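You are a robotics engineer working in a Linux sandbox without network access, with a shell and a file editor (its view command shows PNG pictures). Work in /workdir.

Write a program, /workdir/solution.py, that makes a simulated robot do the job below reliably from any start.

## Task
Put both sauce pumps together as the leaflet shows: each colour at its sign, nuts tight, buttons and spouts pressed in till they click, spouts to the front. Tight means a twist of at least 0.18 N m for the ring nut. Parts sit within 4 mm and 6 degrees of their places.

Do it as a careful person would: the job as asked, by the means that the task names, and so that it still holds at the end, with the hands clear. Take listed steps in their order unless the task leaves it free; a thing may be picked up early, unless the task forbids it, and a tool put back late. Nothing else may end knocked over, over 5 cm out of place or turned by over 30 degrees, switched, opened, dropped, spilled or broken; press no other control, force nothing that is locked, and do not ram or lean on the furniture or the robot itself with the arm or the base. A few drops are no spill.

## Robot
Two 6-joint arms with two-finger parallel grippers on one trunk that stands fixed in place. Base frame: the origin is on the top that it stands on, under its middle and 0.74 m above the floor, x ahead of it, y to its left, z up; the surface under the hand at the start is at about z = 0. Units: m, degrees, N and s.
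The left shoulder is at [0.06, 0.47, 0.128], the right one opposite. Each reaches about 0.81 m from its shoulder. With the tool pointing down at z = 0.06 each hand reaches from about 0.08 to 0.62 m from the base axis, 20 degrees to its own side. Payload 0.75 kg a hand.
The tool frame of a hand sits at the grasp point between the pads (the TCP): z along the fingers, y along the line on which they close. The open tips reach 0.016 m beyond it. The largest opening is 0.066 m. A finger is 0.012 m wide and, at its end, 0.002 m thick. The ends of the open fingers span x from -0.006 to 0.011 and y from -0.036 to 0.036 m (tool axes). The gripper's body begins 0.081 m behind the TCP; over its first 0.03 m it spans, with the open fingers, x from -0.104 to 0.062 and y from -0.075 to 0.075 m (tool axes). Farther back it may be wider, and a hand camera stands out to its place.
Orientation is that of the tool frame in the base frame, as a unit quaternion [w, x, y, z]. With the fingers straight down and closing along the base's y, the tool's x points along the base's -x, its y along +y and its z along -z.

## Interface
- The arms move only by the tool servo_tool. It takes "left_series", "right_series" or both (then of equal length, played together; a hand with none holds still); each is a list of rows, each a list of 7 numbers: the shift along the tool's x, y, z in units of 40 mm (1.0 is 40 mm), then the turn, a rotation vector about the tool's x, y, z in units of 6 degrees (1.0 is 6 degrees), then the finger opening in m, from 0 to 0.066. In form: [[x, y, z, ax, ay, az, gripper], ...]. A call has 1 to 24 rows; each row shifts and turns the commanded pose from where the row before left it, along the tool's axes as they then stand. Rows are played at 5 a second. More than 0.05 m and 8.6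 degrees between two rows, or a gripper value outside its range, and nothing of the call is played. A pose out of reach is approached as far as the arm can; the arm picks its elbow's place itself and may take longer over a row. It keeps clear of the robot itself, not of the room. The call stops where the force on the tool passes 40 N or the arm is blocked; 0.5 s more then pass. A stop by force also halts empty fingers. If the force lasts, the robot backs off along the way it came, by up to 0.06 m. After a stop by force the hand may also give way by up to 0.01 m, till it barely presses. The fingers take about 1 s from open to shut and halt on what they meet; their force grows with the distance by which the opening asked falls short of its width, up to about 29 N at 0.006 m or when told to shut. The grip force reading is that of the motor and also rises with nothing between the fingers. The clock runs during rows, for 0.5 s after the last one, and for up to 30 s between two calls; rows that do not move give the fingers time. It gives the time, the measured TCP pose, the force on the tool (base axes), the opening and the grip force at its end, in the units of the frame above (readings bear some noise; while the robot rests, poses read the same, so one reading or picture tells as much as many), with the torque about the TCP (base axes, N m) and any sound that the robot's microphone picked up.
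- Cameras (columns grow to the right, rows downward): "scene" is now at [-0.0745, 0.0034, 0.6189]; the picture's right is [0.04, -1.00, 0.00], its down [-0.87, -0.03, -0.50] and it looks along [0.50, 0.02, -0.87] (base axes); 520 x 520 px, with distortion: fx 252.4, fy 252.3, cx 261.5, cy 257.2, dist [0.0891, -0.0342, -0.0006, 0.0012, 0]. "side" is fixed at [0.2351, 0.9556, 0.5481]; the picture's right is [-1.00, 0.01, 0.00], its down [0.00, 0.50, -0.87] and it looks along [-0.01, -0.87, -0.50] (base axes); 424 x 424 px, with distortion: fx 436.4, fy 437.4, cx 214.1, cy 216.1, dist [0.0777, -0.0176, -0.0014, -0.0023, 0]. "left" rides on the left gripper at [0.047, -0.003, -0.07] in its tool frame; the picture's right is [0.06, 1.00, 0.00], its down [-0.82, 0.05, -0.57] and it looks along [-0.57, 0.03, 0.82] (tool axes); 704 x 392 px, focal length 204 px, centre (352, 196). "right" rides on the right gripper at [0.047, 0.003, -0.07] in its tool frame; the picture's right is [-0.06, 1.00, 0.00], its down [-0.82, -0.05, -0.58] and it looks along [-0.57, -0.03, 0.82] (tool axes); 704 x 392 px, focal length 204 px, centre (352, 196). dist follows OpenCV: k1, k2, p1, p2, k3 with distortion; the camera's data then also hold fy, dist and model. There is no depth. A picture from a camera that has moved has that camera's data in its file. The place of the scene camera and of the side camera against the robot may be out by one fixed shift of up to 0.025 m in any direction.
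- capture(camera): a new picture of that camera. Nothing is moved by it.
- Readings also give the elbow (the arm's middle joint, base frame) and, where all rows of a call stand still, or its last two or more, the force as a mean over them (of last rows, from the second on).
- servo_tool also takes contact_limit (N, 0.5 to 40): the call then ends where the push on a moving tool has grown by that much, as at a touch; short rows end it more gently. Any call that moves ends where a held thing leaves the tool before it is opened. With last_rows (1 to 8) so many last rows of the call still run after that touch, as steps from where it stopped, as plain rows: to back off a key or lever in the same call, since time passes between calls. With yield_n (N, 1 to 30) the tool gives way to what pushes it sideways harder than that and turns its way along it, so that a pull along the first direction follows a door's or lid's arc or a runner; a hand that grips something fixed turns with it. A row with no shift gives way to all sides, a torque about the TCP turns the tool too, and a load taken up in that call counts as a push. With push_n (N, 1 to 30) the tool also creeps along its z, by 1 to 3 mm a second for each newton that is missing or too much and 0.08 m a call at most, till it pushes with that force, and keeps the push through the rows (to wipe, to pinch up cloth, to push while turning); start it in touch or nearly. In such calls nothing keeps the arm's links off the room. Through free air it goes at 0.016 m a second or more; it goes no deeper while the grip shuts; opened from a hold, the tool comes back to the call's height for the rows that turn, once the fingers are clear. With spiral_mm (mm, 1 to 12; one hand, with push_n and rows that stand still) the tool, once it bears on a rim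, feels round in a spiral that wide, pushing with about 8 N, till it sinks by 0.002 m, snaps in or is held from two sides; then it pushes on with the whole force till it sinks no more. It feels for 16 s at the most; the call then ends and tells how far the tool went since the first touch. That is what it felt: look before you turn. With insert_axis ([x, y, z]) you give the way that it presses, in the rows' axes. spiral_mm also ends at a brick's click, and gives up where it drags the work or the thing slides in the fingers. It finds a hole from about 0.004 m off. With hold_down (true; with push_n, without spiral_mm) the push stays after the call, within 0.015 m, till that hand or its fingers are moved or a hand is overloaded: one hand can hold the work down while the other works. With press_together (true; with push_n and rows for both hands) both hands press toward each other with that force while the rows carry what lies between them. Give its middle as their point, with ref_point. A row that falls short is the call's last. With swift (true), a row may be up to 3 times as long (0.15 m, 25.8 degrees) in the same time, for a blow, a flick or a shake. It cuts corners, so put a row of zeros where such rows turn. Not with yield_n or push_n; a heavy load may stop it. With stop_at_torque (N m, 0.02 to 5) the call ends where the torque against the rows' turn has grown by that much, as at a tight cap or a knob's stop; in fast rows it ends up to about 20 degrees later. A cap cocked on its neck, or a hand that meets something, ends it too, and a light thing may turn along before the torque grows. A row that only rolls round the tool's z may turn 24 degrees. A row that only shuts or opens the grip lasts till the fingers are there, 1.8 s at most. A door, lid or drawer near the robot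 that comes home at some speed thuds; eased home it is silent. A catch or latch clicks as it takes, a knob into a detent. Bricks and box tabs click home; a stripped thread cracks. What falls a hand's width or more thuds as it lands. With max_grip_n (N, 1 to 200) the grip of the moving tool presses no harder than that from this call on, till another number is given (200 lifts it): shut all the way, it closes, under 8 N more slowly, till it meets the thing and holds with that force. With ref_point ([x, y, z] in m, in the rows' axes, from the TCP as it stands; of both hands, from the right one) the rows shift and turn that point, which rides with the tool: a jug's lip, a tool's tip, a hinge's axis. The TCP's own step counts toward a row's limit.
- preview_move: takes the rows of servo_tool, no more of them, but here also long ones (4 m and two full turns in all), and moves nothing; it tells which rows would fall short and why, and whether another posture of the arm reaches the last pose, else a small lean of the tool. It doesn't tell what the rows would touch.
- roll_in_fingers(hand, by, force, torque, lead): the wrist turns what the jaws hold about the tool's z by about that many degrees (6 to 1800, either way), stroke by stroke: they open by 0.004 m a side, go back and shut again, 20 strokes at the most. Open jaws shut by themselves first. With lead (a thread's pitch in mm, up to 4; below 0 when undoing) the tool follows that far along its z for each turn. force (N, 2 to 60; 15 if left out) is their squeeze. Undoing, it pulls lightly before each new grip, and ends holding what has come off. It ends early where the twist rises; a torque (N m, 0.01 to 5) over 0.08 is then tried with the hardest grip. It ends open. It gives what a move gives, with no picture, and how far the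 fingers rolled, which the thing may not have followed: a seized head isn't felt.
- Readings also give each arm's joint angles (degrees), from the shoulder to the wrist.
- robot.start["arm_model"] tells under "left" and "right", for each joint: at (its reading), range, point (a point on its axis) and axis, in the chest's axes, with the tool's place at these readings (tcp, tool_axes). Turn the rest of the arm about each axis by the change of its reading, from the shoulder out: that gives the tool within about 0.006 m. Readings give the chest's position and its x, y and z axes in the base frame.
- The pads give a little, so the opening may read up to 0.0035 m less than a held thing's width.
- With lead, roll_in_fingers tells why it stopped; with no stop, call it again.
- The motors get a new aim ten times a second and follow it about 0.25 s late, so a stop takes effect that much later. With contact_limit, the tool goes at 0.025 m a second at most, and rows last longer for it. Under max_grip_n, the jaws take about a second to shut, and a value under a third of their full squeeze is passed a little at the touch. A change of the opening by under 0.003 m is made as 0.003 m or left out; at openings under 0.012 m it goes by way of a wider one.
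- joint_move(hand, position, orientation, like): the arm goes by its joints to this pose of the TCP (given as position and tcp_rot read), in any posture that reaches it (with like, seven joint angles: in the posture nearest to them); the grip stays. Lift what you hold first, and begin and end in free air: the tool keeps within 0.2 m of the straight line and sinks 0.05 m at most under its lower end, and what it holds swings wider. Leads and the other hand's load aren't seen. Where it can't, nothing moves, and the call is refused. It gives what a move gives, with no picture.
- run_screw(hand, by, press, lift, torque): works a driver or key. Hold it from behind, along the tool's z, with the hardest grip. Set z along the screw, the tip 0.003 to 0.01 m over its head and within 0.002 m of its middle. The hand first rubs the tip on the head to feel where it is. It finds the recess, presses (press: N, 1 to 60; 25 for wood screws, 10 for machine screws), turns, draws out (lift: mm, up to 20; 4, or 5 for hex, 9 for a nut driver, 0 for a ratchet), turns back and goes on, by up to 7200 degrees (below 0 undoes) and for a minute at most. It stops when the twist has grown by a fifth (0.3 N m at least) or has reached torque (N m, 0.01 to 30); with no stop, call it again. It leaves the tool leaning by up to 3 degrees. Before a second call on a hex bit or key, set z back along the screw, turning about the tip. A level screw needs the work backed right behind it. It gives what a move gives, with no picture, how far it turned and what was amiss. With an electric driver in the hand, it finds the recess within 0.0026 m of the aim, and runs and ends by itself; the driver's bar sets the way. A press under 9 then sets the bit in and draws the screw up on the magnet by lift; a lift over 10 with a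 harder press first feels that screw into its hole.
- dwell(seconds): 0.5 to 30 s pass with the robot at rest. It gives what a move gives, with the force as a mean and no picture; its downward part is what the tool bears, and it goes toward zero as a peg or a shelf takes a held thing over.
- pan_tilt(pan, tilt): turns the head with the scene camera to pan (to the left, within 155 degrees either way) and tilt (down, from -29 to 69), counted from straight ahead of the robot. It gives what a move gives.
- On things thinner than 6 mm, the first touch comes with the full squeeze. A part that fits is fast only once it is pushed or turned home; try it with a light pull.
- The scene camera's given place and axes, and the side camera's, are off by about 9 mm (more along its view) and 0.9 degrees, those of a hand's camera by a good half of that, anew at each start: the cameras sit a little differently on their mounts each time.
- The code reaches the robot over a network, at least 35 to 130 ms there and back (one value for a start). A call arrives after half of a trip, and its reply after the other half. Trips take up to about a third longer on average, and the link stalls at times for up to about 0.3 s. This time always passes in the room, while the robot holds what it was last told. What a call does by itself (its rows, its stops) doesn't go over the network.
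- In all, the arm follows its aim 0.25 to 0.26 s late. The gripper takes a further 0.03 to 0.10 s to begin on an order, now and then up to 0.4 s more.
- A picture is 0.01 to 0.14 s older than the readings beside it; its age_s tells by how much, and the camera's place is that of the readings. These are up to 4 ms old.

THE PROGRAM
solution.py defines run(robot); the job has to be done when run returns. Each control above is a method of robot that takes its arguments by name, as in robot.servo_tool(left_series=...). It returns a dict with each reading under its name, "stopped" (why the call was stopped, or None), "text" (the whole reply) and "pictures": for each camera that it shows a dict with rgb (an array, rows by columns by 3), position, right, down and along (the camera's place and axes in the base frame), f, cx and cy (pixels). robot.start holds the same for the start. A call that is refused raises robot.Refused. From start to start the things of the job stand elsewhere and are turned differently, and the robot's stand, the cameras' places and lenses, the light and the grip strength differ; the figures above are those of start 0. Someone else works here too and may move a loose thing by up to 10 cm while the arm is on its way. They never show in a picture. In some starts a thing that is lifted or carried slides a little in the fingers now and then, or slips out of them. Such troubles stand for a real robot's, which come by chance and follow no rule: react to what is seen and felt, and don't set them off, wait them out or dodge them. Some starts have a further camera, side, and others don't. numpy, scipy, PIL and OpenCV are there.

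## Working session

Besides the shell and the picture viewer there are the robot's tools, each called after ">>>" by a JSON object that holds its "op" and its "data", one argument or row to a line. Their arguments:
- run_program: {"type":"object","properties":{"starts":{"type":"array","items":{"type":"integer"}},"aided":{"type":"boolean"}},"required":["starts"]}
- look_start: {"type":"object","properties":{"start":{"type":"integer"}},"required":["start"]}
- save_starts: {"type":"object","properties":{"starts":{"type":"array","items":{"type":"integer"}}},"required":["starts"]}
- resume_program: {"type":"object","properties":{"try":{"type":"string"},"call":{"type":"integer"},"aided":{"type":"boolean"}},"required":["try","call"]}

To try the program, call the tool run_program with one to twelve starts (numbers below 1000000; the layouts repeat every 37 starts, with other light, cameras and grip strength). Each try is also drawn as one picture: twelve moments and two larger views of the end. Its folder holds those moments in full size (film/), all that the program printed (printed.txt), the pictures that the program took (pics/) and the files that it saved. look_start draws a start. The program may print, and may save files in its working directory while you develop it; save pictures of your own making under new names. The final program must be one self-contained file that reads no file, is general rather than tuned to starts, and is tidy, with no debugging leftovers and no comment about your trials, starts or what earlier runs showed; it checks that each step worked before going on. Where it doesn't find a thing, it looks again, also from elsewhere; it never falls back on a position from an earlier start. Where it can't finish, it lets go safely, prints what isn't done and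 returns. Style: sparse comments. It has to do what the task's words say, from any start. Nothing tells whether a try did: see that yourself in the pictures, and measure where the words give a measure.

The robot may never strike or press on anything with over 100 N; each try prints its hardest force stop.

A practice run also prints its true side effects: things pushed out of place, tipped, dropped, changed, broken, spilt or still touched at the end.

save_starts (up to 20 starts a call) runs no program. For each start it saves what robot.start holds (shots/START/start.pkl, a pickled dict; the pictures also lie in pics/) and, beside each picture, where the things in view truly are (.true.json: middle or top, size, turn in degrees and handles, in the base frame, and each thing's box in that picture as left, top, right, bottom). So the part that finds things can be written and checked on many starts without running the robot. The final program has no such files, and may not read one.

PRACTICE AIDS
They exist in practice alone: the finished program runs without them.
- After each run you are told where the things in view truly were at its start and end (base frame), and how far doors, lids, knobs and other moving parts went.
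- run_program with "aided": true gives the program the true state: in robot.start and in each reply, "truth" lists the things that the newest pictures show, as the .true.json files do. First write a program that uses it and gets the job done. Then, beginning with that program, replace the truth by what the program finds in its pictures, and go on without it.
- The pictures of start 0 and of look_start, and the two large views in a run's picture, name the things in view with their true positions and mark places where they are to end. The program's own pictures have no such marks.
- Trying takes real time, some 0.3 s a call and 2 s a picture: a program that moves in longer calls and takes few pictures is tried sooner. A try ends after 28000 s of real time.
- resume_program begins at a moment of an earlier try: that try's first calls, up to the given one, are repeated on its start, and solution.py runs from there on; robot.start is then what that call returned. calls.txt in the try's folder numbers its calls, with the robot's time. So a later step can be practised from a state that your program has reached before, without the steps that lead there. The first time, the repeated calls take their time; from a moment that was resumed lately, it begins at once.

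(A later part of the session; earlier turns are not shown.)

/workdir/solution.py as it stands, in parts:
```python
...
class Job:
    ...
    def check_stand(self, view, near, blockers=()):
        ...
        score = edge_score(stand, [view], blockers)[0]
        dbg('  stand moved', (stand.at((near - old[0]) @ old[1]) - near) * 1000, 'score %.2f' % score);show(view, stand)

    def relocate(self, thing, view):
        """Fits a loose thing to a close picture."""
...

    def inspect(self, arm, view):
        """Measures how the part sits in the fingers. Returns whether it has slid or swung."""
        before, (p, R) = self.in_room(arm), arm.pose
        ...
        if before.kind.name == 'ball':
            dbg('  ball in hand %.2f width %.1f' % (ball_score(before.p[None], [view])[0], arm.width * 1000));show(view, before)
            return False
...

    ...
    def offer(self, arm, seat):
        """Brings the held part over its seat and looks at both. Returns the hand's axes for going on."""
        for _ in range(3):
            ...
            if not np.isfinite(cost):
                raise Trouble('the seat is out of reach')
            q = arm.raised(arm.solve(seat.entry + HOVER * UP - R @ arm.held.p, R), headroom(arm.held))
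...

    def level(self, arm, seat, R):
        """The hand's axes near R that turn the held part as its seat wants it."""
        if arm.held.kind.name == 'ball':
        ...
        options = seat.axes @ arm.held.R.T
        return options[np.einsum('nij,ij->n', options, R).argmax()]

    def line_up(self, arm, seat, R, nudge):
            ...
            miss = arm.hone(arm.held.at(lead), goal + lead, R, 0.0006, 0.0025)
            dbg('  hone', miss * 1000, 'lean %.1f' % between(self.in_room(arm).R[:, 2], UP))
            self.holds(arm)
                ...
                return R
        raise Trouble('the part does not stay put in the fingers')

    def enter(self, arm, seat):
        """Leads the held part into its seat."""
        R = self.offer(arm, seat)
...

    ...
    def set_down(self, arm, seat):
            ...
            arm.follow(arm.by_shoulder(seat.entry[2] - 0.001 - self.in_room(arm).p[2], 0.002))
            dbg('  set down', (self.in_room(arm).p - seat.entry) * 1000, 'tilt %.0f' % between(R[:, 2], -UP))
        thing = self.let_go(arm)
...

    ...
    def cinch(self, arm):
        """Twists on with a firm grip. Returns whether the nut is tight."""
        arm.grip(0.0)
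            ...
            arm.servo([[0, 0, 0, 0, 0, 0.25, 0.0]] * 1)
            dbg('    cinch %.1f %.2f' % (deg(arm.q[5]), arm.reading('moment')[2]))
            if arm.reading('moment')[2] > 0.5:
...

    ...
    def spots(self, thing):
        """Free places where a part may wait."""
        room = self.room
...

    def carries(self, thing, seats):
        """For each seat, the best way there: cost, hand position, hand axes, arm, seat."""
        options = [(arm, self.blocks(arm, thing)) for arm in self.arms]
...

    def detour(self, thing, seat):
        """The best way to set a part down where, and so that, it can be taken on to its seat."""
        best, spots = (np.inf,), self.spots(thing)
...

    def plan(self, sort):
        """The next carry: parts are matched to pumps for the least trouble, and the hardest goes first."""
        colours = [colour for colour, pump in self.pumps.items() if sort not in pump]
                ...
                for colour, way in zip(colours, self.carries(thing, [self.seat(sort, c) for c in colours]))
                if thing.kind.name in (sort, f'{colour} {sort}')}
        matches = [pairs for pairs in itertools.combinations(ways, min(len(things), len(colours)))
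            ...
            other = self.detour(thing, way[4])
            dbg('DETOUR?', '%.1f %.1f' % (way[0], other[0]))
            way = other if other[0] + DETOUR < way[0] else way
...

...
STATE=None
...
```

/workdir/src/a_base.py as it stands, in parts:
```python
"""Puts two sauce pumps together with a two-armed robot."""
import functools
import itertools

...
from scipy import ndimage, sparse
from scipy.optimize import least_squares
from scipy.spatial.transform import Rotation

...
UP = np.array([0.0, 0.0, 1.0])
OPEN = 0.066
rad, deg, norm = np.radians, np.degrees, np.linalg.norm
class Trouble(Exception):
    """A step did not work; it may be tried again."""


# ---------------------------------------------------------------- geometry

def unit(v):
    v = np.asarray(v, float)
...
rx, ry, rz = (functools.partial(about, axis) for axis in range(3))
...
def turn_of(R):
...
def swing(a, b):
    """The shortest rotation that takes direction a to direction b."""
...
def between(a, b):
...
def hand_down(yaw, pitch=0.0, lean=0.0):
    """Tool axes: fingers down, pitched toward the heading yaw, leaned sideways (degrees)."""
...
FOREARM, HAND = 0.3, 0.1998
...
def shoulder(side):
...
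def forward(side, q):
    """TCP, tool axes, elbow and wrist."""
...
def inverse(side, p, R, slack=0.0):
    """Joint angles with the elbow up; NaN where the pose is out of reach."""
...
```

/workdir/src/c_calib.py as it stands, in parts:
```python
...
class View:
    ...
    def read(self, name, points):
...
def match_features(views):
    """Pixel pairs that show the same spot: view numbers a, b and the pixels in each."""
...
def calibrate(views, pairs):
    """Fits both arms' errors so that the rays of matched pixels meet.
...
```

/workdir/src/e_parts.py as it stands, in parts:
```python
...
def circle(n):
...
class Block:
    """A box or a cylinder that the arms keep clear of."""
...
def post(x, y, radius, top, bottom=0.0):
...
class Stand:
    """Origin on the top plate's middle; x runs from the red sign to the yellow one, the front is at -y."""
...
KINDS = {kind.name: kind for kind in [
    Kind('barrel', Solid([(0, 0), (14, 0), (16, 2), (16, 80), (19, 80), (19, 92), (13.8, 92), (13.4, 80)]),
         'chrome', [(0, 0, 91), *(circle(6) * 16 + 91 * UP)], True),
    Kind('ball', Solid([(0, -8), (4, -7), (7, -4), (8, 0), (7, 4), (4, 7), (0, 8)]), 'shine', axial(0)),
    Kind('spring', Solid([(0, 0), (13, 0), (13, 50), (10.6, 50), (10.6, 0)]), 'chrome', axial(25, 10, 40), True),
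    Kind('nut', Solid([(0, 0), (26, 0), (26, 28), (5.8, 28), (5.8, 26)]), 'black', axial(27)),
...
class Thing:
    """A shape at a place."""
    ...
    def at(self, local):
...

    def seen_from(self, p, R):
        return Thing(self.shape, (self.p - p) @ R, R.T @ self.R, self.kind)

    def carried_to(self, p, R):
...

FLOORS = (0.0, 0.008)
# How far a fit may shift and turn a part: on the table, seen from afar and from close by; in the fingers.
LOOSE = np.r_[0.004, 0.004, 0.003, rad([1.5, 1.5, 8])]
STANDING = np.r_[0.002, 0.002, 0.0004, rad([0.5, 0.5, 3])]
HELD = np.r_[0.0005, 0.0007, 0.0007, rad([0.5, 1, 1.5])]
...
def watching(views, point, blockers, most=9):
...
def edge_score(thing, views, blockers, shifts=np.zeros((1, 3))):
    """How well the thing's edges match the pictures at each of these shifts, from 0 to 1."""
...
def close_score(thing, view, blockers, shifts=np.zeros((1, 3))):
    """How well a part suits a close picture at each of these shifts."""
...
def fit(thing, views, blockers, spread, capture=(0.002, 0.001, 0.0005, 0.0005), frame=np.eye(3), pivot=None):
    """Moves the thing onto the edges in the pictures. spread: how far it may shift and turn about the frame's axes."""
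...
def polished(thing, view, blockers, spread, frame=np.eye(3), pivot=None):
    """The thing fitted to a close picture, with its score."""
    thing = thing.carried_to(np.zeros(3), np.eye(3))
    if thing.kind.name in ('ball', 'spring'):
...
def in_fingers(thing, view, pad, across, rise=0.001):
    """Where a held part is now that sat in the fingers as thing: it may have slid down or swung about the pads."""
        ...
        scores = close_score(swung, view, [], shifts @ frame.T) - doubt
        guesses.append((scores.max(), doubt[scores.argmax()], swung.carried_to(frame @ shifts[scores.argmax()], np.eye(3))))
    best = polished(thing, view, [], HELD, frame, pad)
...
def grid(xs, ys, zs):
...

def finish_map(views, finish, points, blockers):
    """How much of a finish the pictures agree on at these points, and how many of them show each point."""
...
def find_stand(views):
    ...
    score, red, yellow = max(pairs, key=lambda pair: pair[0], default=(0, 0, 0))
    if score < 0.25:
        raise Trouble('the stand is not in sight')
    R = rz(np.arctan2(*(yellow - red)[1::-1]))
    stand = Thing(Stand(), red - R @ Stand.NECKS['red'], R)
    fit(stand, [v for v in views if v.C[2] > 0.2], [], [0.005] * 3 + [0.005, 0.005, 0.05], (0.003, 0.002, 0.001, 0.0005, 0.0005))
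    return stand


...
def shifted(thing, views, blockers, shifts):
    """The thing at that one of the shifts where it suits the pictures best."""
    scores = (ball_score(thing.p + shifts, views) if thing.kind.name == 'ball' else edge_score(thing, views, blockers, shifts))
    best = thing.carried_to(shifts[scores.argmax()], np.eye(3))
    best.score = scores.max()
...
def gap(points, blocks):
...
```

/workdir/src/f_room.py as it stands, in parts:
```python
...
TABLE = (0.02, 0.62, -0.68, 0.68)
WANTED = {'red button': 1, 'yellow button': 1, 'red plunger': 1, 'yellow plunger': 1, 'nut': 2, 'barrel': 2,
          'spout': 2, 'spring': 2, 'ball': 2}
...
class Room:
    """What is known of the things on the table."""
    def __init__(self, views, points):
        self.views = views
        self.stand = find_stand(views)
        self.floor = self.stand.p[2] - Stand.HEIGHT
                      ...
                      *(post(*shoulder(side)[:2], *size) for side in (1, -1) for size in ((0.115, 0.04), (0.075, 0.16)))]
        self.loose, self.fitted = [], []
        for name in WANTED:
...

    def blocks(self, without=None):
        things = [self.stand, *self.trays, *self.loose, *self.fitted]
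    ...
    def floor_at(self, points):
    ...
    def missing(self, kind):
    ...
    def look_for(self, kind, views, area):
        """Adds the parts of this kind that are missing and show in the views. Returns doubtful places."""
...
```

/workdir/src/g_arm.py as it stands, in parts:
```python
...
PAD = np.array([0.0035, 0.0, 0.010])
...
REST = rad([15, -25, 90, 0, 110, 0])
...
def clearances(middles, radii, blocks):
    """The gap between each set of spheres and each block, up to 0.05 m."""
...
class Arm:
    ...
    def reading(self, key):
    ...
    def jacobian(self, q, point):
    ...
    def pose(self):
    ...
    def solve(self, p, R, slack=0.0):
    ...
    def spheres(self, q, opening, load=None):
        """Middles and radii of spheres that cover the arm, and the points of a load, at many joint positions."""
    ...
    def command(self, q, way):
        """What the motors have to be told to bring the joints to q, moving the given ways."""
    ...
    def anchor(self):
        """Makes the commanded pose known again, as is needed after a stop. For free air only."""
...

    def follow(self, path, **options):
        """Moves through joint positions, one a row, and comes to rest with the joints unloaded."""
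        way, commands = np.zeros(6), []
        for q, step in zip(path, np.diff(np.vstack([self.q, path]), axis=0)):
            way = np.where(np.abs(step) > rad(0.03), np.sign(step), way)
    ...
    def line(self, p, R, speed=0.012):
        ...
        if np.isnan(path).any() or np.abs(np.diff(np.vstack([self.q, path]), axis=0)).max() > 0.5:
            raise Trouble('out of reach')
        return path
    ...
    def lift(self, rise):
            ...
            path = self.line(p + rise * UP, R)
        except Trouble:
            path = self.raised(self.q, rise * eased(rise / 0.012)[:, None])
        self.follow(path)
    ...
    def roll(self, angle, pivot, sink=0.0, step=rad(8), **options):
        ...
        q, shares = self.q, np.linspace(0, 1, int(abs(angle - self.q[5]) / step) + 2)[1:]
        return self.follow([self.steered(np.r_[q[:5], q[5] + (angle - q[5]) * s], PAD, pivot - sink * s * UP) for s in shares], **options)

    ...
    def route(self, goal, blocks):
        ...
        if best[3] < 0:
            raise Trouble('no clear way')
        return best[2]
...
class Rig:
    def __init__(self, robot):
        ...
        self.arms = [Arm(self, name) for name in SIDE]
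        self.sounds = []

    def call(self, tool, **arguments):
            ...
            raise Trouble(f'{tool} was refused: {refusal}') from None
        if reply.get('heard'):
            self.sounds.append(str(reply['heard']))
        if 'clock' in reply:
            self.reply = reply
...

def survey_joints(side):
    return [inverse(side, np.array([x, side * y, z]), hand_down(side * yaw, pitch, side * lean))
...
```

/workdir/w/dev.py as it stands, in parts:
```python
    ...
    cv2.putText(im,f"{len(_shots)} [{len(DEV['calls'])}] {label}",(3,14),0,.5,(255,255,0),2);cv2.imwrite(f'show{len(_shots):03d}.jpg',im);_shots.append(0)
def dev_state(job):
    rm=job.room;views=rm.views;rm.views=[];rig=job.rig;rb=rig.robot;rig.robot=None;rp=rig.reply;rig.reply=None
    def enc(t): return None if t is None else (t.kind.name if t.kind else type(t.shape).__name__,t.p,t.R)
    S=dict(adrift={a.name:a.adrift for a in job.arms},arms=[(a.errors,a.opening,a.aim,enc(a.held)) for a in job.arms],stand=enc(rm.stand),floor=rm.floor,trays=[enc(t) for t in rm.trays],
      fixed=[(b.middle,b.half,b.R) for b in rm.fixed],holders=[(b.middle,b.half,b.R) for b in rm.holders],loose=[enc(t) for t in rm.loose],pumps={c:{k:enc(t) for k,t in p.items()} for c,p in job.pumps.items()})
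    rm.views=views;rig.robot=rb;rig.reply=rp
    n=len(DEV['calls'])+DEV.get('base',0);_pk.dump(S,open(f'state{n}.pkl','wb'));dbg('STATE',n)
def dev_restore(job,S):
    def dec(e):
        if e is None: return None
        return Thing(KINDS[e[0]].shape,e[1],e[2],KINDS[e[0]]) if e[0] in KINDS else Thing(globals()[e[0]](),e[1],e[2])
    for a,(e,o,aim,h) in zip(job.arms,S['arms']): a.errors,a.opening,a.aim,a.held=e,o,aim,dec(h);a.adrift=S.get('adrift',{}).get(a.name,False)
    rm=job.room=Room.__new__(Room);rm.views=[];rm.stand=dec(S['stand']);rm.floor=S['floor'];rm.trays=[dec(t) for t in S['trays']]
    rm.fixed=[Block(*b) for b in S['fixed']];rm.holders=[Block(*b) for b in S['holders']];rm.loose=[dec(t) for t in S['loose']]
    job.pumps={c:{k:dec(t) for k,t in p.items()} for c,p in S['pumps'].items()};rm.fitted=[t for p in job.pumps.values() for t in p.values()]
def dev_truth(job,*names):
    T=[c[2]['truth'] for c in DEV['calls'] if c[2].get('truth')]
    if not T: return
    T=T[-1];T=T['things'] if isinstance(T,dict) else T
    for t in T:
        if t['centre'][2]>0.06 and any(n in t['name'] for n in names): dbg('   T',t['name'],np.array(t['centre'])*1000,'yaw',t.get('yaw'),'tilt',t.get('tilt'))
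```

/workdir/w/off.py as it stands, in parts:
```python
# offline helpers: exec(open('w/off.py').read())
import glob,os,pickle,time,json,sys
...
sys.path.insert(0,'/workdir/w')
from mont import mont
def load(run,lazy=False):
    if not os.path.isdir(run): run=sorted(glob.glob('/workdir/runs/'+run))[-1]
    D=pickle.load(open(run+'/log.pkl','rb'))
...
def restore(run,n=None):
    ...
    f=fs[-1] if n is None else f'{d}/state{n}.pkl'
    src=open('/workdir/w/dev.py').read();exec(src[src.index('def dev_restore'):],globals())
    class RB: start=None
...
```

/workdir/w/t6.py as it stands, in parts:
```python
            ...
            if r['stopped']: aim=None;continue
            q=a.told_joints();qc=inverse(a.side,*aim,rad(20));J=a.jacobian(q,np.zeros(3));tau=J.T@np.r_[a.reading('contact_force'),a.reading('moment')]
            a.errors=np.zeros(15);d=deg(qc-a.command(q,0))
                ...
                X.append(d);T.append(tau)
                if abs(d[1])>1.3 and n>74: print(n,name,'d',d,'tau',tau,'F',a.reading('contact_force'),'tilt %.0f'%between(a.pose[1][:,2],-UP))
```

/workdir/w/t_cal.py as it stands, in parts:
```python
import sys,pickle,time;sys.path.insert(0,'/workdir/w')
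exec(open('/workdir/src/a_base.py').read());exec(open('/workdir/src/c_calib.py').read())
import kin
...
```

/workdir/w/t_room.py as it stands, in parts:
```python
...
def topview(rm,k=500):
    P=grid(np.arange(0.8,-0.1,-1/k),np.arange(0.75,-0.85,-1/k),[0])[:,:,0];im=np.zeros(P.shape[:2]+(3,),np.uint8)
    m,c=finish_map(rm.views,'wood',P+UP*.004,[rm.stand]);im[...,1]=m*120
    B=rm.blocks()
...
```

```bash
cd /workdir && cat > src/i_job.py <<'X'
# ---------------------------------------------------------------- the job

STEPS = ('barrel', 'ball', 'spring', 'plunger', 'nut', 'twist', 'button', 'spout')
NECK_TOP, BARREL_TOP, SOCKET_TOP, ROD_TOP = 0.0153, 0.0273, 0.0133, 0.0593
NUT_ROOF, TIGHT_NUT, THREAD_PITCH, TIGHT_TWIST = 0.025, 0.0033, 0.003, 0.48
# Heights of a part's origin over the stand's plate: as it comes in, as it is let go, and at home.
HEIGHTS = {'barrel': (NECK_TOP, -0.055, -0.0647), 'ball': (BARREL_TOP + 0.007, BARREL_TOP + 0.012, -0.0527),
           'spring': (BARREL_TOP, BARREL_TOP - 0.022, -0.0547), 'plunger': (BARREL_TOP, 0.001, -0.0047),
           'nut': (ROD_TOP - NUT_ROOF, 0.0143, 0.0123), 'button': (ROD_TOP, 0.0483, 0.0483), 'spout': (SOCKET_TOP, 0.0, 0.0)}
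CLICKING = ('button', 'spout')
IN_SIGHT = 0.15
DETOUR = 6.0


class Job:
    def __init__(self, robot):
        self.rig = Rig(robot)
        self.arms = self.rig.arms
        self.pumps = {colour: {} for colour in Stand.NECKS}
        self.room, self.doubted, self.dice = None, [], np.random.default_rng(0)
        self.failures = 0

    # ------------------------------------------------------------ looking

    def survey(self):
        views = []
        for arm in self.arms:
            arm.anchor()
            arm.follow(arm.sweep([REST]))
        for arm in self.arms:
            for q in survey_joints(arm.side):
                arm.follow(arm.sweep([q]))
                views.append(arm.look())
            arm.follow(arm.sweep([REST]))
        errors, points = calibrate(views, match_features(views))
        for arm in self.arms:
            arm.errors = errors[arm.side]
        self.room = Room(views, points)

    def look_from(self, arm, places):
        """Pictures from those of the joint positions that the empty hand can safely come to."""
        views, arm.opening = [], OPEN
        for q in places:
            if np.isfinite(q).all() and clearances(*arm.spheres(q[None], OPEN), self.blocks(arm)).min() > 0.015:
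                with contextlib.suppress(NoWay):
                    self.go(arm, q)
                    views.append(arm.look())
        return views

    def look_around(self):
        """Looks over the table anew, from other places each time."""
        free = [arm for arm in self.arms if not arm.held]
        views = [v for arm in free for v in self.look_from(arm, survey_joints(arm.side, self.dice))]
        self.room.find_stand_again(views)
        if free == self.arms:
            self.room.find_parts(views)
        dbg('LOOKED', len(views), {k: self.room.missing(KINDS[k]) for k in WANTED if self.room.missing(KINDS[k])})

    def check_stand(self, view, near, blockers=()):
        """Fits the stand to a close picture."""
        stand, blockers = self.room.stand, [*blockers, *self.room.fitted]
        guesses = [stand.copy(), shifted(stand, [view], blockers, flat_shifts(0.018))]
        for guess in guesses:
            fit(guess, [view], blockers, [0.002, 0.002, 0.0005, 0.002, 0.002, 0.01], (0.002, 0.001, 0.0005, 0.0003), pivot=near)
            guess.score = edge_score(guess, [view], blockers)[0]
        best = guesses[int(guesses[1].score > guesses[0].score + 0.03)]
        dbg('  stand moved', (best.at((near - stand.p) @ stand.R) - near) * 1000, 'score %.2f' % best.score);show(view, best)
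        stand.score = best.score
        if best.score < STAND_IN_SIGHT:
            raise Trouble('the stand is not where it was')
        self.room.move_stand(best)

    def relocate(self, thing, view):
        """Fits a loose part to a close picture. Returns how far it is from where it was thought to be."""
        blockers, shifts = self.room.blockers(thing), flat_shifts(0.024)
        scores = close_score(thing, view, blockers, shifts) - 4 * norm(shifts, axis=1)
        best = polished(thing.copy(shifts[scores.argmax()]), view, blockers, STANDING)
        dbg('  relocate', (best.p - thing.p) * 1000, 'score %.2f' % best.score);show(view, best)
        if best.score < IN_SIGHT:
            if any(norm(thing.p - p) < 0.006 for p in self.doubted):
                return 0.0
            self.doubted.append(thing.p)
            raise Trouble(f'the {thing.kind.name} is not where it was')
        moved, thing.p, thing.R = norm(best.p - thing.p), best.p, best.R
        return moved

    def inspect(self, arm, view=None, rise=0.001):
        """Measures how the part sits in the fingers. Returns whether it has slid or swung."""
        self.check_hold(arm)
        if arm.held.kind.name == 'ball':
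            return False
        view, before, (p, R) = view or arm.look(), self.in_room(arm), arm.pose
        now = in_fingers(arm.grasped.carried_to(p, R), view, arm.at(PAD), R[:, 1], rise)
        moved = norm(now.p - before.p) > 0.003 or between(now.R[:, 2], before.R[:, 2]) > 4
        if moved and polished(before, view, [], HELD, R, arm.at(PAD)).score > now.score:
            now, moved = before, False
        dbg('  in hand' + ' MOVED' * int(moved), (now.seen_from(p, R).p - arm.grasped.p) * 1000, deg(turn_of(R.T @ now.R @ arm.grasped.R.T)), 'score %.2f' % now.score, 'width %.1f' % (arm.width * 1000), dev_error(self, now));show(view, now)
        arm.held = now.seen_from(p, R)
        return moved

    def check_seated(self, arm, thing, seat):
        view = arm.look()
        if thing.kind.name in ('barrel', 'ball', 'spring'):
            view, = self.look_from(arm, [overhead(arm, self.room.stand.at(seat.point) + 0.16 * UP, self.blocks(arm))[1]])
        self.check_stand(view, seat.home, [thing])
        thing.p = seat.home
        dbg('  seated', thing.kind.name, edge_score(thing, [view], self.room.blockers(), grid([0], [0], np.arange(-3, 10, 2) / 1000).reshape(-1, 3)));show(view, thing, label='seated');dev_seated(self, thing, view)

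    # ------------------------------------------------------------ moving

    def blocks(self, arm, without=None):
        return self.room.blocks(without) + [b for other in self.arms if other is not arm for b in other.blocks(REST)]

    def go(self, arm, q):
        if np.isnan(q).any():
            raise NoWay('out of reach')
        for other in self.arms:
            if other is not arm and np.abs(other.q - REST).max() > 0.15:
                other.travel(REST, self.room.blocks() + arm.blocks(arm.q))
        arm.travel(q, self.blocks(arm))

    def in_room(self, arm):
        return arm.held.carried_to(*arm.pose)

    def check_hold(self, arm):
        if arm.width < 0.5 * GRIPS[arm.held.kind.sort][1]:
            name, arm.held = arm.held.kind.name, None
            raise Trouble(f'the {name} has left the fingers')

    def take(self, arm, thing, p, R):
        dbg('take', arm.name, thing.kind.name, 'tilt %.0f' % between(R[:, 2], -UP), thing.p, 'lying' * (not upright(thing)))
        wanted = thing.seen_from(p, R)
        arm.opening = open_for(thing)
        self.go(arm, arm.raised(arm.solve(p + 0.04 * UP, R), 0.025))
        if self.relocate(thing, arm.look()) > 0.006:
            return
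        R = thing.R @ wanted.R.T
        p = thing.p - R @ wanted.p
        arm.glide(p + 0.04 * UP, R)
        arm.hone(PAD, p + R @ PAD + 0.04 * UP, R, 0.002, 0.005)
        if arm.glide(p + 0.003 * UP, R, 0.008):
            raise Trouble(f'something is in the way to the {thing.kind.name}')
        miss = arm.hone(PAD, p + R @ PAD, R, 0.001, 0.0015)
        arm.grip(0.0)
        dbg('  miss', miss * 1000, 'width %.1f' % (arm.width * 1000), dev_error(self, thing))
        if abs(arm.width + 0.0015 - GRIPS[thing.kind.sort][1]) > 0.0045:
            arm.grip(open_for(thing))
            raise Trouble(f'the fingers have missed the {thing.kind.name}')
        p, R = arm.pose
        held, point = thing.seen_from(p, R), (grip_point(thing) - p) @ R
        held = held.copy(point * [0, -1, 0])
        if thing.kind.name != 'ball':
            held = held.turned(swing(held.R[:, 2], unit(held.R[:, 2] * [1, 0, 1])), point * [1, 0, 1])
            held = polished(held.carried_to(p, R), arm.look(), [], STANDING, pivot=arm.at(PAD)).seen_from(p, R)
        arm.held = arm.grasped = held
        self.room.loose.remove(thing)
        arm.glide(p + 0.04 * UP, R, 0.006)
        self.inspect(arm)

    def offer(self, arm, seat):
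        """Brings the held part over its seat and looks at both. Returns the hand's axes for going on."""
        for _ in range(3):
            cost, R = puts(arm, arm.held, seat, self.blocks(arm))
            if not np.isfinite(cost):
                raise Trouble('the seat is out of reach')
            q = arm.raised(arm.solve(seat.entry + HOVER * UP - R @ arm.held.p, R), headroom(arm.held))
            if seat.rod:
                # Wide parts hide the rod, so the wrist swings them aside for the look.
                _, axes, _, wrist = forward(arm.side, q)
                axes = axes @ ry(rad(-9))
                aside = inverse(arm.side, wrist + HAND * axes[:, 2], axes, rad(3))
                q = q if np.isnan(aside).any() else aside
            self.go(arm, q)
            view, before = arm.look(), seat.entry
            moved = self.inspect(arm, view)
            if seat.base is self.room.stand:
                self.check_stand(view, seat.entry, [self.in_room(arm)])
            if not moved and norm(seat.entry - before) < 0.006:
                break
        if seat.rod:
            blockers = [self.in_room(arm)] + self.room.blockers(seat.rod)
            fit(seat.rod, [view], blockers, np.r_[0.0003, 0.0003, 0.0002, rad([2, 2, 0.1])])
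            dbg('  rod', (seat.entry - seat.home)[:2] * 1000, 'score %.2f' % edge_score(seat.rod, [view], blockers)[0]);show(view, seat.rod)
        return R

    def level(self, arm, seat, R):
        """The hand's axes near R that turn the held part as its seat wants it."""
        if arm.held.kind.name == 'ball':
            return R
        options = seat.axes @ arm.held.R.T
        return options[np.einsum('nij,ij->n', options, R).argmax()]

    def line_up(self, arm, seat, R, nudge):
        """Holds the part just over its seat, so that the mouth that goes in first is in line."""
        mouth = NUT_ROOF * UP * (arm.held.kind.name == 'nut' and seat.rod is not None)
        goal = seat.entry + nudge + HOVER * UP
        for tries in range(5):
            R = self.level(arm, seat, R)
            if norm(self.in_room(arm).p - goal) > 0.008 or norm(turn_of(R @ arm.pose[1].T)) > rad(3.5):
                q = arm.solve(goal - R @ arm.held.p, R, rad(3))
                if np.isnan(q).any():
                    raise Trouble('the seat is out of reach')
                rise = np.clip(self.in_room(arm).p[2] - goal[2], 0.004, headroom(arm.held) - 0.012)
                arm.follow(arm.sweep([arm.raised(q, rise), q], 0.008))
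            miss = arm.hone(arm.held.at(mouth), goal + mouth, R, 0.0006, 0.0025)
            dbg('  hone', miss * 1000, 'lean %.1f' % between(self.in_room(arm).R[:, 2], UP))
            moved = self.inspect(arm, rise=0.009 if tries else 0.001)
            if not moved and norm((self.in_room(arm).at(mouth) - goal)[:2]) < 0.001 + 0.0003 * tries:
                return R
        raise Trouble('the part does not stay put in the fingers')

    def lower(self, arm, height):
        """Lowers the held part straight down. Returns how far over that height it has come to rest."""
        arm.steer(arm.held.p, np.r_[self.in_room(arm).p[:2], height])
        return self.in_room(arm).p[2] - height

    def sink(self, arm, seat, R):
        """Lowers a part that is lined up. Returns whether it has gone in."""
        gate, sort = seat.entry[2], arm.held.kind.sort
        short = self.lower(arm, gate - 0.008)
        if 0.003 < short < 0.0075:
            short = self.lower(arm, gate - 0.012) - 0.004
        if sort != 'spring':
            self.inspect(arm, rise=0.009)
        dbg('  sunk', (self.in_room(arm).p - seat.entry) * 1000, arm.reading('contact_force'))
        if self.in_room(arm).p[2] > gate - 0.0035:
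            return False
        if sort in CLICKING:
            return True
        if sort == 'nut':
            arm.hone(arm.held.p, np.r_[seat.release[:2], self.in_room(arm).p[2]], R, 0.0008, 0.004)
            self.lower(arm, seat.release[2])
        else:
            arm.glide(seat.release - R @ arm.held.p, R, 0.005)
        dbg('  down', (self.in_room(arm).p - seat.release) * 1000, arm.reading('contact_force'))
        return self.in_room(arm).p[2] < seat.release[2] + 0.005

    def press(self, arm, clicks):
        """Presses the held part down till it clicks; each joint bears its share, so that the push is upright."""
        q = arm.q
        share = -arm.jacobian(q, arm.held.p)[2]
        for depth in np.arange(0.006, 0.045, 0.004):
            if self.rig.clicks > clicks and depth > 0.006:
                break
            stopped = arm.play([arm.command(q + depth * share / (share @ share), np.clip(8 * share, -1, 1))] * 2)
            dbg('  press %.0f' % (depth * 1000), self.in_room(arm).p * 1000, arm.reading('contact_force'), deg(arm.q - q))
            if stopped or arm.reading('contact_force')[2] > 36:
                break
        arm.follow([arm.q])
        return self.rig.clicks > clicks

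    def enter(self, arm, seat):
        """Leads the held part into its seat."""
        R, sort, clicks = self.offer(arm, seat), arm.held.kind.sort, self.rig.clicks
        for nudge in (0 * UP, 0 * UP, *circle(4) * 0.0017):
            R = self.line_up(arm, seat, R, nudge)
            if sort == 'ball':
                return
            inside = self.sink(arm, seat, R)
            if sort in CLICKING and seat.colour and (inside or self.rig.clicks > clicks):
                inside = self.press(arm, clicks)
            if inside:
                return
            dbg('  BLOCKED')
            rise = seat.entry[2] + HOVER - self.in_room(arm).p[2]
            arm.lift(rise) if rise > 0.02 else self.lower(arm, seat.entry[2] + HOVER)
            self.inspect(arm, rise=0.009)
        raise Trouble(f'the {arm.held.kind.name} does not go in')

    def let_go(self, arm):
        self.check_hold(arm)
        thing = self.in_room(arm)
        arm.grip(open_for(thing, 0.012))
        arm.held = None
        arm.lift(0.055)
        return thing

    def fit_part(self, arm, seat):
        self.enter(arm, seat)
        thing = self.let_go(arm)
        thing.p, thing.R = seat.home, swing(thing.R[:, 2], UP) @ thing.R
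        self.room.fitted.append(thing)
        self.pumps[seat.colour][thing.kind.sort] = thing
        self.check_seated(arm, thing, seat)

    def set_down(self, arm, seat):
        if seat.base is self.room.stand:
            self.enter(arm, seat)
        else:
            R = self.level(arm, seat, self.offer(arm, seat))
            arm.glide(seat.entry + HOVER * UP - R @ arm.held.p, R, 0.006)
            arm.hone(arm.held.p, seat.entry + 0.003 * UP, R, 0.003, 0.002)
            self.inspect(arm)
            self.lower(arm, seat.entry[2] - 0.001)
            dbg('  set down', (self.in_room(arm).p - seat.entry) * 1000, 'tilt %.0f' % between(R[:, 2], -UP))
        thing = self.let_go(arm)
        thing.p[2], thing.R = seat.home[2], seat.axes[np.einsum('nij,ij->n', seat.axes, thing.R).argmax()]
        self.room.loose.append(thing)
        self.relocate(thing, arm.look())

    def tighten(self, colour):
        """Screws a nut down in long strokes with a light grip, and twists it tight with a firm one."""
        stand, nut = self.room.stand, self.pumps[colour]['nut']
        spot = Stand.NECKS[colour] + 0.026 * UP
        arm = min(self.arms, key=lambda arm: norm((nut.p - shoulder(arm.side))[:2]))
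        R = hand_down(deg(np.arctan2(*(nut.p - shoulder(arm.side))[1::-1])))
        arm.opening = OPEN
        self.go(arm, arm.raised(arm.solve(stand.at(spot) - R @ PAD, R, rad(10)), 0.06))
        self.check_stand(arm.look(), nut.p)
        pivot = stand.at(spot)
        q = arm.solve(pivot - R @ PAD, R, rad(10))
        start, end = free_roll(arm, q, self.room.fixed)[::-arm.side]
        arm.follow(arm.sweep([arm.raised(q, 0.03)], 0.008))
        arm.hone(PAD, pivot + 0.03 * UP, R, 0.002, 0.005)
        arm.glide(pivot - R @ PAD, R, 0.008)
        miss = arm.hone(PAD, pivot, R, 0.001, 0.002)
        dbg('tighten', colour, arm.name, miss * 1000, deg(arm.q), deg([start, end]))
        turned, tight = 0.0, False
        while not tight and turned < rad(1600):
            arm.roll(start, pivot)
            miss = arm.hone(PAD, pivot, arm.pose[1], 0.001, 0.002)
            arm.grip(0.0, 8)
            if abs(arm.width + 0.001 - GRIPS['nut'][1]) < 0.004:
                stopped = arm.roll(end, pivot, THREAD_PITCH * abs(end - start) / (2 * np.pi), rad(6), stop_at_torque=0.13)
                dbg('  stroke', '%.0f' % deg(turned + abs(arm.q[5] - start)), miss * 1000, (arm.at(PAD) - pivot) * 1000, arm.reading('moment'), 'width %.1f' % (arm.width * 1000))
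                tight = stopped and self.cinch(arm)
            turned += max(abs(arm.q[5] - start), rad(120))
            arm.grip(OPEN)
            arm.anchor()
        arm.lift(0.06)
        view = arm.look()
        self.check_stand(view, nut.p)
        heights = np.arange(-0.002, 0.013, 0.001)
        nut.p = stand.at(Stand.NECKS[colour] + TIGHT_NUT * UP)
        scores = edge_score(nut, [view], [], heights[:, None] * UP)
        dbg('  tight', tight, scores);show(view, nut, label='tight');dev_seated(self, nut, view)
        if not tight or heights[scores.argmax()] > 0.0035:
            nut.p = nut.p + heights[scores.argmax()] * UP
            raise Trouble(f'the {colour} pump\'s nut is not down and tight')
        self.pumps[colour]['twist'] = nut

    def cinch(self, arm):
        """Twists on with a firm grip. Returns whether the nut is tight."""
        arm.grip(0.0)
        for _ in range(12):
            arm.servo([[0, 0, 0, 0, 0, 0.25, 0.0]])
            dbg('    cinch %.1f %.2f' % (deg(arm.q[5]), arm.reading('moment')[2]))
            if arm.reading('moment')[2] > TIGHT_TWIST:
                arm.servo([[0, 0, 0, 0, 0, -0.3, 0.0]])
                return True
        return False

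    # ------------------------------------------------------------ deciding

    def seat(self, sort, colour):
        stand, point = self.room.stand, Stand.NECKS[colour]
        if sort == 'spout':
            return Seat(stand, point + Stand.TO_SOCKET, HEIGHTS[sort], (stand.R @ rz(-np.pi / 2))[None], colour)
        return Seat(stand, point, HEIGHTS[sort], colour=colour, rod=self.pumps[colour].get('plunger'))

    def seats(self, thing):
        sort = thing.kind.sort
        return [self.seat(sort, colour) for colour, pump in self.pumps.items()
                if sort not in pump and thing.kind.name in (sort, f'{colour} {sort}')]

    def spots(self, thing):
        """Free places where a part may wait."""
        room = self.room
        if thing.kind.name == 'spout':
            sockets = [Seat(room.stand, seat.point, (SOCKET_TOP, 0.005, 0.002)) for seat in self.seats(thing)]
            return [seat for seat in sockets if all(norm(t.p - seat.home) > 0.02 for t in room.loose + [thing])]
        points = grid(np.arange(0.1, 0.46, 0.015), np.arange(-0.36, 0.361, 0.015), [room.floor + 0.022]).reshape(-1, 3)
        rims = gap(points - 0.012 * UP, [b for tray in room.trays for b in tray.blocks[:4]])
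        tall = [b for b in room.blocks(thing) if b.middle[2] + b.half[-1] > room.floor + 0.02]
        space = np.where(rims > 0.028, np.minimum(gap(points, tall), 0.11), 0) - 0.1 * np.abs(points[:, 1])
        spots = []
        while len(spots) < 10 and space.max() > 0.02:
            point = points[space.argmax()] * [1, 1, 0]
            space[norm((points - point)[:, :2], axis=1) < 0.08] = 0
            spots.append(Seat(Thing(None, point, np.eye(3)), 0 * UP, [room.floor_at(point) - thing.shape.bottom] * 3))
        return spots

    def carries(self, thing, seats):
        """For each seat, the best way there: cost, hand position, hand axes, arm, seat."""
        options = [(arm, self.blocks(arm, thing)) for arm in self.arms]
        options = [(arm, takes(arm, thing, blocks), blocks) for arm, blocks in options]
        return [min(((*best_carry(arm, thing, ways, seat, blocks), arm, seat) for arm, ways, blocks in options),
                    key=lambda way: way[0]) for seat in seats]

    def detour(self, thing, seat):
        """The best way to set a part down where, and so that, it can be taken on to its seat."""
        best, spots = (np.inf,), self.spots(thing)
        self.room.loose.remove(thing)
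        for way in sorted(self.carries(thing, spots), key=lambda way: way[0]):
            if way[0] < best[0]:
                _, p, R, arm, spot = way
                there = Thing(thing.shape, spot.home, puts(arm, thing.seen_from(p, R), spot, self.blocks(arm))[1] @ R.T @ thing.R, thing.kind)
                onward = self.carries(there, [seat])[0][0]
                best = min(best, (way[0] + (onward if upright(thing) else min(onward, 2 * DETOUR)), *way[1:]), key=lambda way: way[0])
        if not np.isfinite(best[0]) and not upright(thing):
            for spot in spots:
                side = 1 if spot.home[1] > 0 else -1
                heading = np.arctan2(*(shoulder(side) - spot.home)[1::-1]) + rad(np.arange(-30, 31, 10))
                spot.axes = rz(heading - np.arctan2(*thing.R[1::-1, 2])) @ thing.R
                spot.heights = np.add(spot.heights, thing.p[2] - self.room.floor_at(thing.at(thing.kind.core)))
            best = min(self.carries(thing, spots), key=lambda way: way[0], default=best)
            best = (best[0] + 2 * DETOUR, *best[1:])
        self.room.loose.append(thing)
        return best

    def plan(self, sort):
        """The next carry: parts are matched to pumps for the least trouble, and the hardest goes first."""
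        things = [t for t in self.room.loose if t.kind.sort == sort]
        if not things:
            raise Trouble(f'a {sort} is not in sight')
        ways = {(thing, way[4].colour): way for thing in things for way in self.carries(thing, self.seats(thing))}
        matches = [pairs for pairs in itertools.combinations(ways, len(things)) if len(set(itertools.chain(*pairs))) == 2 * len(pairs)]
        match = min(matches, key=lambda pairs: sum(min(ways[pair][0], 20) for pair in pairs))
        thing, colour = max(match, key=lambda pair: ways[pair][0])
        way = ways[thing, colour]
        if way[0] > DETOUR and sort != 'ball':
            other = self.detour(thing, way[4])
            dbg('DETOUR?', '%.1f %.1f' % (way[0], other[0]))
            way = other if other[0] + DETOUR < way[0] else way
        dbg('STEP', sort, colour, '%.1f' % way[0], [round(float(w[0]), 1) for w in ways.values()])
        if not np.isfinite(way[0]):
            raise Trouble(f'there is no way to bring the {thing.kind.name}')
        return thing, *way[1:]

    def nearest(self, arm, seats):
        """The seat that the held part is brought to most easily, or None."""
        costs = [puts(arm, arm.held, seat, self.blocks(arm))[0] for seat in seats]
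        return seats[np.argmin(costs)] if np.isfinite(costs).any() else None

    def advance(self, step, colour):
        if step == 'twist':
            return self.tighten(colour)
        arm = next((arm for arm in self.arms if arm.held), None)
        if arm:
            seats = self.seats(arm.held) if self.failures % 2 or step in ('ball', 'spout') else []
            seat = self.nearest(arm, seats) or self.nearest(arm, self.spots(arm.held))
            if not seat:
                raise Trouble(f'there is no place for the {arm.held.kind.name}')
        else:
            thing, p, R, arm, seat = self.plan(step)
            self.take(arm, thing, p, R)
        if arm.held:
            (self.fit_part if seat.colour else self.set_down)(arm, seat)

    def withdraw(self):
        for arm in self.arms:
            if arm.held:
                with contextlib.suppress(Trouble):
                    self.check_hold(arm)
            if arm.pose[0][2] < 0.25:
                arm.lift(0.05)

    def recover(self):
        self.withdraw()
        if self.room.stand.score < STAND_IN_SIGHT or not any(arm.held for arm in self.arms):
            self.look_around()

    def undone(self):
        return [(step, colour) for step in STEPS for colour, pump in self.pumps.items() if step not in pump]

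    def work(self):
        troubled = False
        for _ in range(70):
            left = self.undone()
            if not left or self.failures > 7:
                return
            try:
                if troubled:
                    self.recover()
                troubled = False
                self.advance(*left[0])
            except Trouble as trouble:
                print('Trying again:', trouble);dbg('TROUBLE', trouble)
                troubled, self.failures = True, self.failures + 1
            if self.undone() != left:
                self.failures = 0;dev_state(self)

    def finish(self):
        """Sets down what is still held and takes the hands clear."""
        for arm in self.arms:
            with contextlib.suppress(Trouble):
                if self.undone():
                    self.withdraw()
                if arm.held and (spot := self.nearest(arm, self.spots(arm.held))):
                    self.set_down(arm, spot)
            with contextlib.suppress(Trouble):
                self.go(arm, REST)


X
python3 - <<'X'
s=open('src/a_base.py').read()
s=s.replace("import functools\n","import contextlib\nimport functools\n").replace("from scipy.optimize import least_squares\n","")
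s=s.replace('''    """A step did not work; it may be tried again."""
''','''    """A step did not work; it may be tried again."""


class NoWay(Trouble):
    """A move was not begun, as there is no safe way for it."""
''')
open('src/a_base.py','w').write(s)
s=open('w/off.py').read()
s=s.replace("from mont import mont\n","from mont import mont\nfrom scipy.optimize import least_squares\n")
s+="def dev_error(*a): return ''\ndef dev_seated(*a): pass\ndef dev_state(*a): pass\n"
open('w/off.py','w').write(s)

s=open('src/e_parts.py').read()
s=s.replace('''    def seen_from(self, p, R):''','''    def copy(self, shift=0.0):
        return Thing(self.shape, self.p + shift, self.R, self.kind)

    def seen_from(self, p, R):''')
s=s.replace("thing = thing.carried_to(np.zeros(3), np.eye(3))","thing = thing.copy()")
s=s.replace("swung.carried_to(frame @ shifts[scores.argmax()], np.eye(3))","swung.copy(frame @ shifts[scores.argmax()])")
s=s.replace("thing.carried_to(shifts[scores.argmax()], np.eye(3))","thing.copy(shifts[scores.argmax()])")
s=s.replace('''def finish_map(''','''def flat_shifts(reach):
    return grid(*[np.arange(-reach, reach + 1e-4, 0.0015)] * 2, [0]).reshape(-1, 3)


def finish_map(''')
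s=s.replace("""(0.003, 0.002, 0.001, 0.0005, 0.0005))
    return stand""","""(0.003, 0.002, 0.001, 0.0005, 0.0005))
    stand.score = score
    return stand""")
s=s.replace("    if score < 0.25:\n","    if score < STAND_IN_SIGHT:\n").replace("FLOORS = (0.0, 0.008)\n","FLOORS = (0.0, 0.008)\nSTAND_IN_SIGHT = 0.22\n")
open('src/e_parts.py','w').write(s)

s=open('src/g_arm.py').read()
s=s.replace("raise Trouble('no clear way')","raise NoWay('no clear way')").replace("raise Trouble('out of reach')","raise NoWay('out of reach')")
s=s.replace("""        except Trouble:
            path = self.raised""","""        except NoWay:
            path = self.raised""")
s=s.replace("""    def follow(self, path, **options):""","""    def follow(self, path, way=0, **options):""").replace("        way, commands = np.zeros(6), []\n","        commands = []\n")
s=s.replace("""        return self.follow([self.steered(np.r_[q[:5], q[5] + (angle - q[5]) * s], PAD, pivot - sink * s * UP) for s in shares], **options)""","""        path = [self.steered(np.r_[q[:5], q[5] + (angle - q[5]) * s], PAD, pivot - sink * s * UP) for s in shares]
        return self.follow(path, np.eye(6)[1] * (sink > 0), **options)""")
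s=s.replace("        self.sounds = []\n","        self.clicks = 0\n")
s=s.replace("""        if reply.get('heard'):
            self.sounds.append(str(reply['heard']))
""","""        self.clicks += any(sound in str(reply.get('heard')) for sound in ('snap', 'click'))
""")
a=s.index("def survey_joints")
s=s[:a]+'''def survey_joints(side, dice=None):
    places = np.array(SURVEY)
    if dice:
        places += dice.uniform(-1, 1, places.shape) * [0.03, 0.03, 0.01, 20, 8, 8] + [0, 0, 0.01, 0, 0, 0]
    return [inverse(side, np.array([x, side * y, z]), hand_down(side * yaw, pitch, side * lean)) for x, y, z, yaw, pitch, lean in places]


'''
open('src/g_arm.py','w').write(s)

s=open('src/h_plan.py').read()
s=s.rstrip()+'''


def free_roll(arm, q, blocks):
    """The ends of the longest turn of the last joint in which the hand keeps clear."""
    rolls = rad(np.arange(-150, 151, 10))
    free = clearances(*arm.spheres(np.c_[np.tile(q[:5], (len(rolls), 1)), rolls], OPEN), blocks).min(1) > 0.015
    if not free.any():
        raise NoWay('there is no room to turn')
    return max(np.split(rolls, np.flatnonzero(np.diff(free)) + 1)[int(not free[0])::2], key=len)[[0, -1]]


'''
open('src/h_plan.py','w').write(s)

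s=open('src/f_room.py').read()
s=s.replace("        self.views = views\n","")
a=s.index("        self.loose, self.fitted = [], []");b=s.index("    def blocks(self, without")
s=s[:a]+'''        self.loose, self.fitted, self.holders = [], [], []
        self.find_parts(views)

    def find_parts(self, views):
        self.loose = []
        for name in WANTED:
            self.look_for(KINDS[name], views, TABLE)
        self.holders += [post(*t.p[:2], 0.012, self.floor + 0.03) for t in self.loose if t.kind.name == 'spout']

    def move_stand(self, new):
        """What sits in the stand goes along with it."""
        for thing in self.fitted + [t for t in self.loose if t.p[2] > self.stand.p[2] - 0.02] + [self.stand]:
            moved = thing.seen_from(self.stand.p, self.stand.R).carried_to(new.p, new.R)
            thing.p, thing.R = moved.p, moved.R
        self.stand.score = new.score

    def find_stand_again(self, views):
        guesses = [self.stand.copy()]
        with contextlib.suppress(Trouble):
            guesses.append(find_stand(views))
        for guess in guesses:
            blockers = [t.seen_from(self.stand.p, self.stand.R).carried_to(guess.p, guess.R) for t in self.fitted]
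            near = watching(views, guess.p + 0.02 * UP, [])
            fit(guess, near, blockers, [0.003, 0.003, 0.001, 0.002, 0.002, 0.02])
            guess.score = edge_score(guess, near, blockers)[0]
        self.move_stand(max(guesses, key=lambda guess: guess.score))

'''+s[b:]
open('src/f_room.py','w').write(s)

s=open('w/dev.py').read()
a=s.index("def dev_state")
s=s[:a]+'''def dev_state(job):
    rm=job.room
    def enc(t): return None if t is None else (t.kind.name if t.kind else type(t.shape).__name__,t.p,t.R)
    S=dict(off=DEV.get('off'),adrift={a.name:a.adrift for a in job.arms},arms=[(a.errors,a.opening,a.aim,enc(a.held)) for a in job.arms],stand=enc(rm.stand),floor=rm.floor,trays=[enc(t) for t in rm.trays],
      fixed=[(b.middle,b.half,b.R) for b in rm.fixed],holders=[(b.middle,b.half,b.R) for b in rm.holders],loose=[enc(t) for t in rm.loose],pumps={c:{k:enc(t) for k,t in p.items()} for c,p in job.pumps.items()})
    n=len(DEV['calls'])+DEV.get('base',0);_pk.dump(S,open(f'state{n}.pkl','wb'));dbg('STATE',n)
def dev_restore(job,S):
    def dec(e):
        if e is None: return None
        return Thing(KINDS[e[0]].shape,e[1],e[2],KINDS[e[0]]) if e[0] in KINDS else Thing(globals()[e[0]](),e[1],e[2])
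    for a,(e,o,aim,h) in zip(job.arms,S['arms']): a.errors,a.opening,a.aim,a.held=e,o,aim,dec(h);a.grasped=a.held;a.adrift=S.get('adrift',{}).get(a.name,False)
    rm=job.room=Room.__new__(Room);rm.stand=dec(S['stand']);rm.stand.score=.5;rm.floor=S['floor'];rm.trays=[dec(t) for t in S['trays']]
    rm.fixed=[Block(*b) for b in S['fixed']];rm.holders=[Block(*b) for b in S['holders']];rm.loose=[dec(t) for t in S['loose']]
    job.pumps={c:{k:dec(t) for k,t in p.items()} for c,p in S['pumps'].items()};rm.fitted=[t for p in job.pumps.values() for k,t in p.items() if k!='twist']
    for p in job.pumps.values():
        if 'twist' in p: p['twist']=p['nut']
#END_RESTORE
_NM={'barrel':'pump barrel','ball':'valve ball','spring':'pump spring','nut':'ring nut','red button':'red pump button','yellow button':'yellow pump button'}
def _truths():
    T=[c[2]['truth'] for c in DEV['calls'][-40:] if c[2].get('truth')]
    return (T[-1]['things'] if isinstance(T[-1],dict) else T[-1]) if T else []
def _mid(t): return t.at([.0349,0,.0365] if t.kind.name=='spout' else [0,0,(t.shape.height+t.shape.bottom)/2])
def _true(job,thing):
    T=_truths()
    for t in T:
        if t['name']=='sauce stand': DEV['stand']=t
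    if 'stand' not in DEV: return None,None
    off=job.room.stand.p-np.r_[DEV['stand']['centre'][:2],.1257]
    C=[(t,np.array(t['centre'])+off) for t in T if t['name']==_NM.get(thing.kind.name,thing.kind.name)]
    return min(C,key=lambda c:norm(c[1]-_mid(thing))) if C else (None,None)
def dev_error(job,thing):
    t,c=_true(job,thing)
    return '' if t is None else 'ERR %.0f,%.0f,%.0f t%d/%d'%(*((_mid(thing)-c)*1000),between(thing.R[:,2],UP),t['tilt'])
def dev_seated(job,thing,view):
    t,c=_true(job,thing);DEV['views'][-1]['seated']=(thing.kind.name,thing.p,thing.R,job.room.stand.p,job.room.stand.R)
    if t: dbg('   T',t['name'],np.array(t['centre'])*1000,'tilt',t['tilt'],'dyaw %.0f'%((t['yaw']-DEV['stand']['yaw']+180)%360-180),'stand',np.array(DEV['stand']['centre'])*1000,DEV['stand']['yaw'])
'''
open('w/dev.py','w').write(s)
s=open('w/off.py').read()
s=s.replace("exec(src[src.index('def dev_restore'):],globals())","exec(src[src.index('def dev_restore'):src.index('#END_RESTORE')],globals())")
open('w/off.py','w').write(s)
X
cat > w/e_1.py <<'X'
def main(robot):
    job=Job(robot)
    if STATE: dev_restore(job,STATE)
    else: job.survey();dbg('SURVEY',{k:job.room.missing(KINDS[k]) for k in WANTED if job.room.missing(KINDS[k])},' '.join('%s%d'%(t.kind.sort[:3],t.score*100) for t in job.room.loose));dev_state(job)
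    job.work();job.finish()
    dbg('DONE',job.rig.reply['clock'],job.undone());print('UNDONE',job.undone()[:1])
X
export OMP_NUM_THREADS=1; sed -i 's/m,c=finish_map(rm.views/m,c=finish_map(V/; s/;rm.views=\[\];pickle.dump.*$//' w/t_room.py; (python3 w/t_room.py 0,2,4,5,8,14,15 w/b.png > w/o0.txt 2>&1 &  python3 w/t_room.py 19,21,26,28,29,31,34 w/c.png > w/o1.txt 2>&1; wait; cat w/o0.txt w/o1.txt)
```

```text
0 27s 2 walls 0.67 -0.62 barrel 66#1 59#2 x8 | spout 53#1 52#6 x18 | spring 48#4 39#2 x9 | ball 82#1 49#2 x23
2 35s 2 walls 0.74 -0.67 barrel 70#1 64#2 x6 | spout 55#5 41#9 x20 | spring 56#4 24#3 x16 | ball 83#1 MISS x29
4 15s 2 walls 0.74 -0.63 barrel 68#1 60#2 x12 | spout 52#3 47#6 x8 | spring 51#2 40#1 x16 | ball 70#1 47#3 x19
5 36s 2 walls 0.72 -0.68 barrel 68#1 65#2 x10 | spout 55#6 40#9 x16 | spring 53#2 35#6 x17 | ball 85#1 79#2 x47
8 14s 2 walls 0.73 -0.78 barrel 71#1 69#2 x5 | spout 48#3 44#4 x7 | spring 45#3 38#2 x8 | ball 78#1 58#2 x43
14 17s 2 walls 0.73 -0.67 barrel 65#1 60#3 x9 | spout 49#1 42#3 x9 | spring 50#5 31#4 x18 | ball 71#1 70#2 x12
15 15s 2 walls 0.73 -0.62 barrel 67#1 62#2 x5 | spout 54#3 50#5 x15 | spring 46#2 40#1 x11 | ball 75#1 73#2 x18
19 21s 2 walls 0.73 -0.58 barrel 64#2 48#1 x13 | spout 49#6 41#2 x9 | spring 53#1 42#6 x14 | ball 83#1 60#2 x36
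21 14s 2 walls 0.73 -0.72 barrel 70#1 62#2 x7 | spout 55#2 44#5 | spring 53#2 37#3 x13 | ball 85#1 69#2 x27
26 30s 2 walls 0.73 -0.68 barrel 69#1 59#2 x13 | spout 52#4 43#6 ok34 | spring 47#6 44#2 x14 | ball 76#2 65#1 x26
28 14s 2 walls 0.72 -0.68 barrel 67#1 66#2 x4 | spout 54#2 39#6 x12 | spring 47#2 41#1 x10 | ball 74#1 60#2 x26
29 29s 2 walls 0.73 -0.63 barrel 59#2 58#1 x4 | spout 49#2 46#8 ok34 | spring 43#4 42#5 x9 | ball 61#1 41#5 x35
31 28s 2 walls 0.73 -0.78 barrel 65#1 59#2 x12 | spout 42#6 57#6 x21 | spring 49#1 34#4 x13 | ball 78#1 52#2 x19
34 29s 2 walls 0.74 -0.63 barrel 65#2 60#1 x11 | spout 52#1 MISS ok33 | spring 46#4 36#1 x10 | ball 84#1 46#3 x26
```

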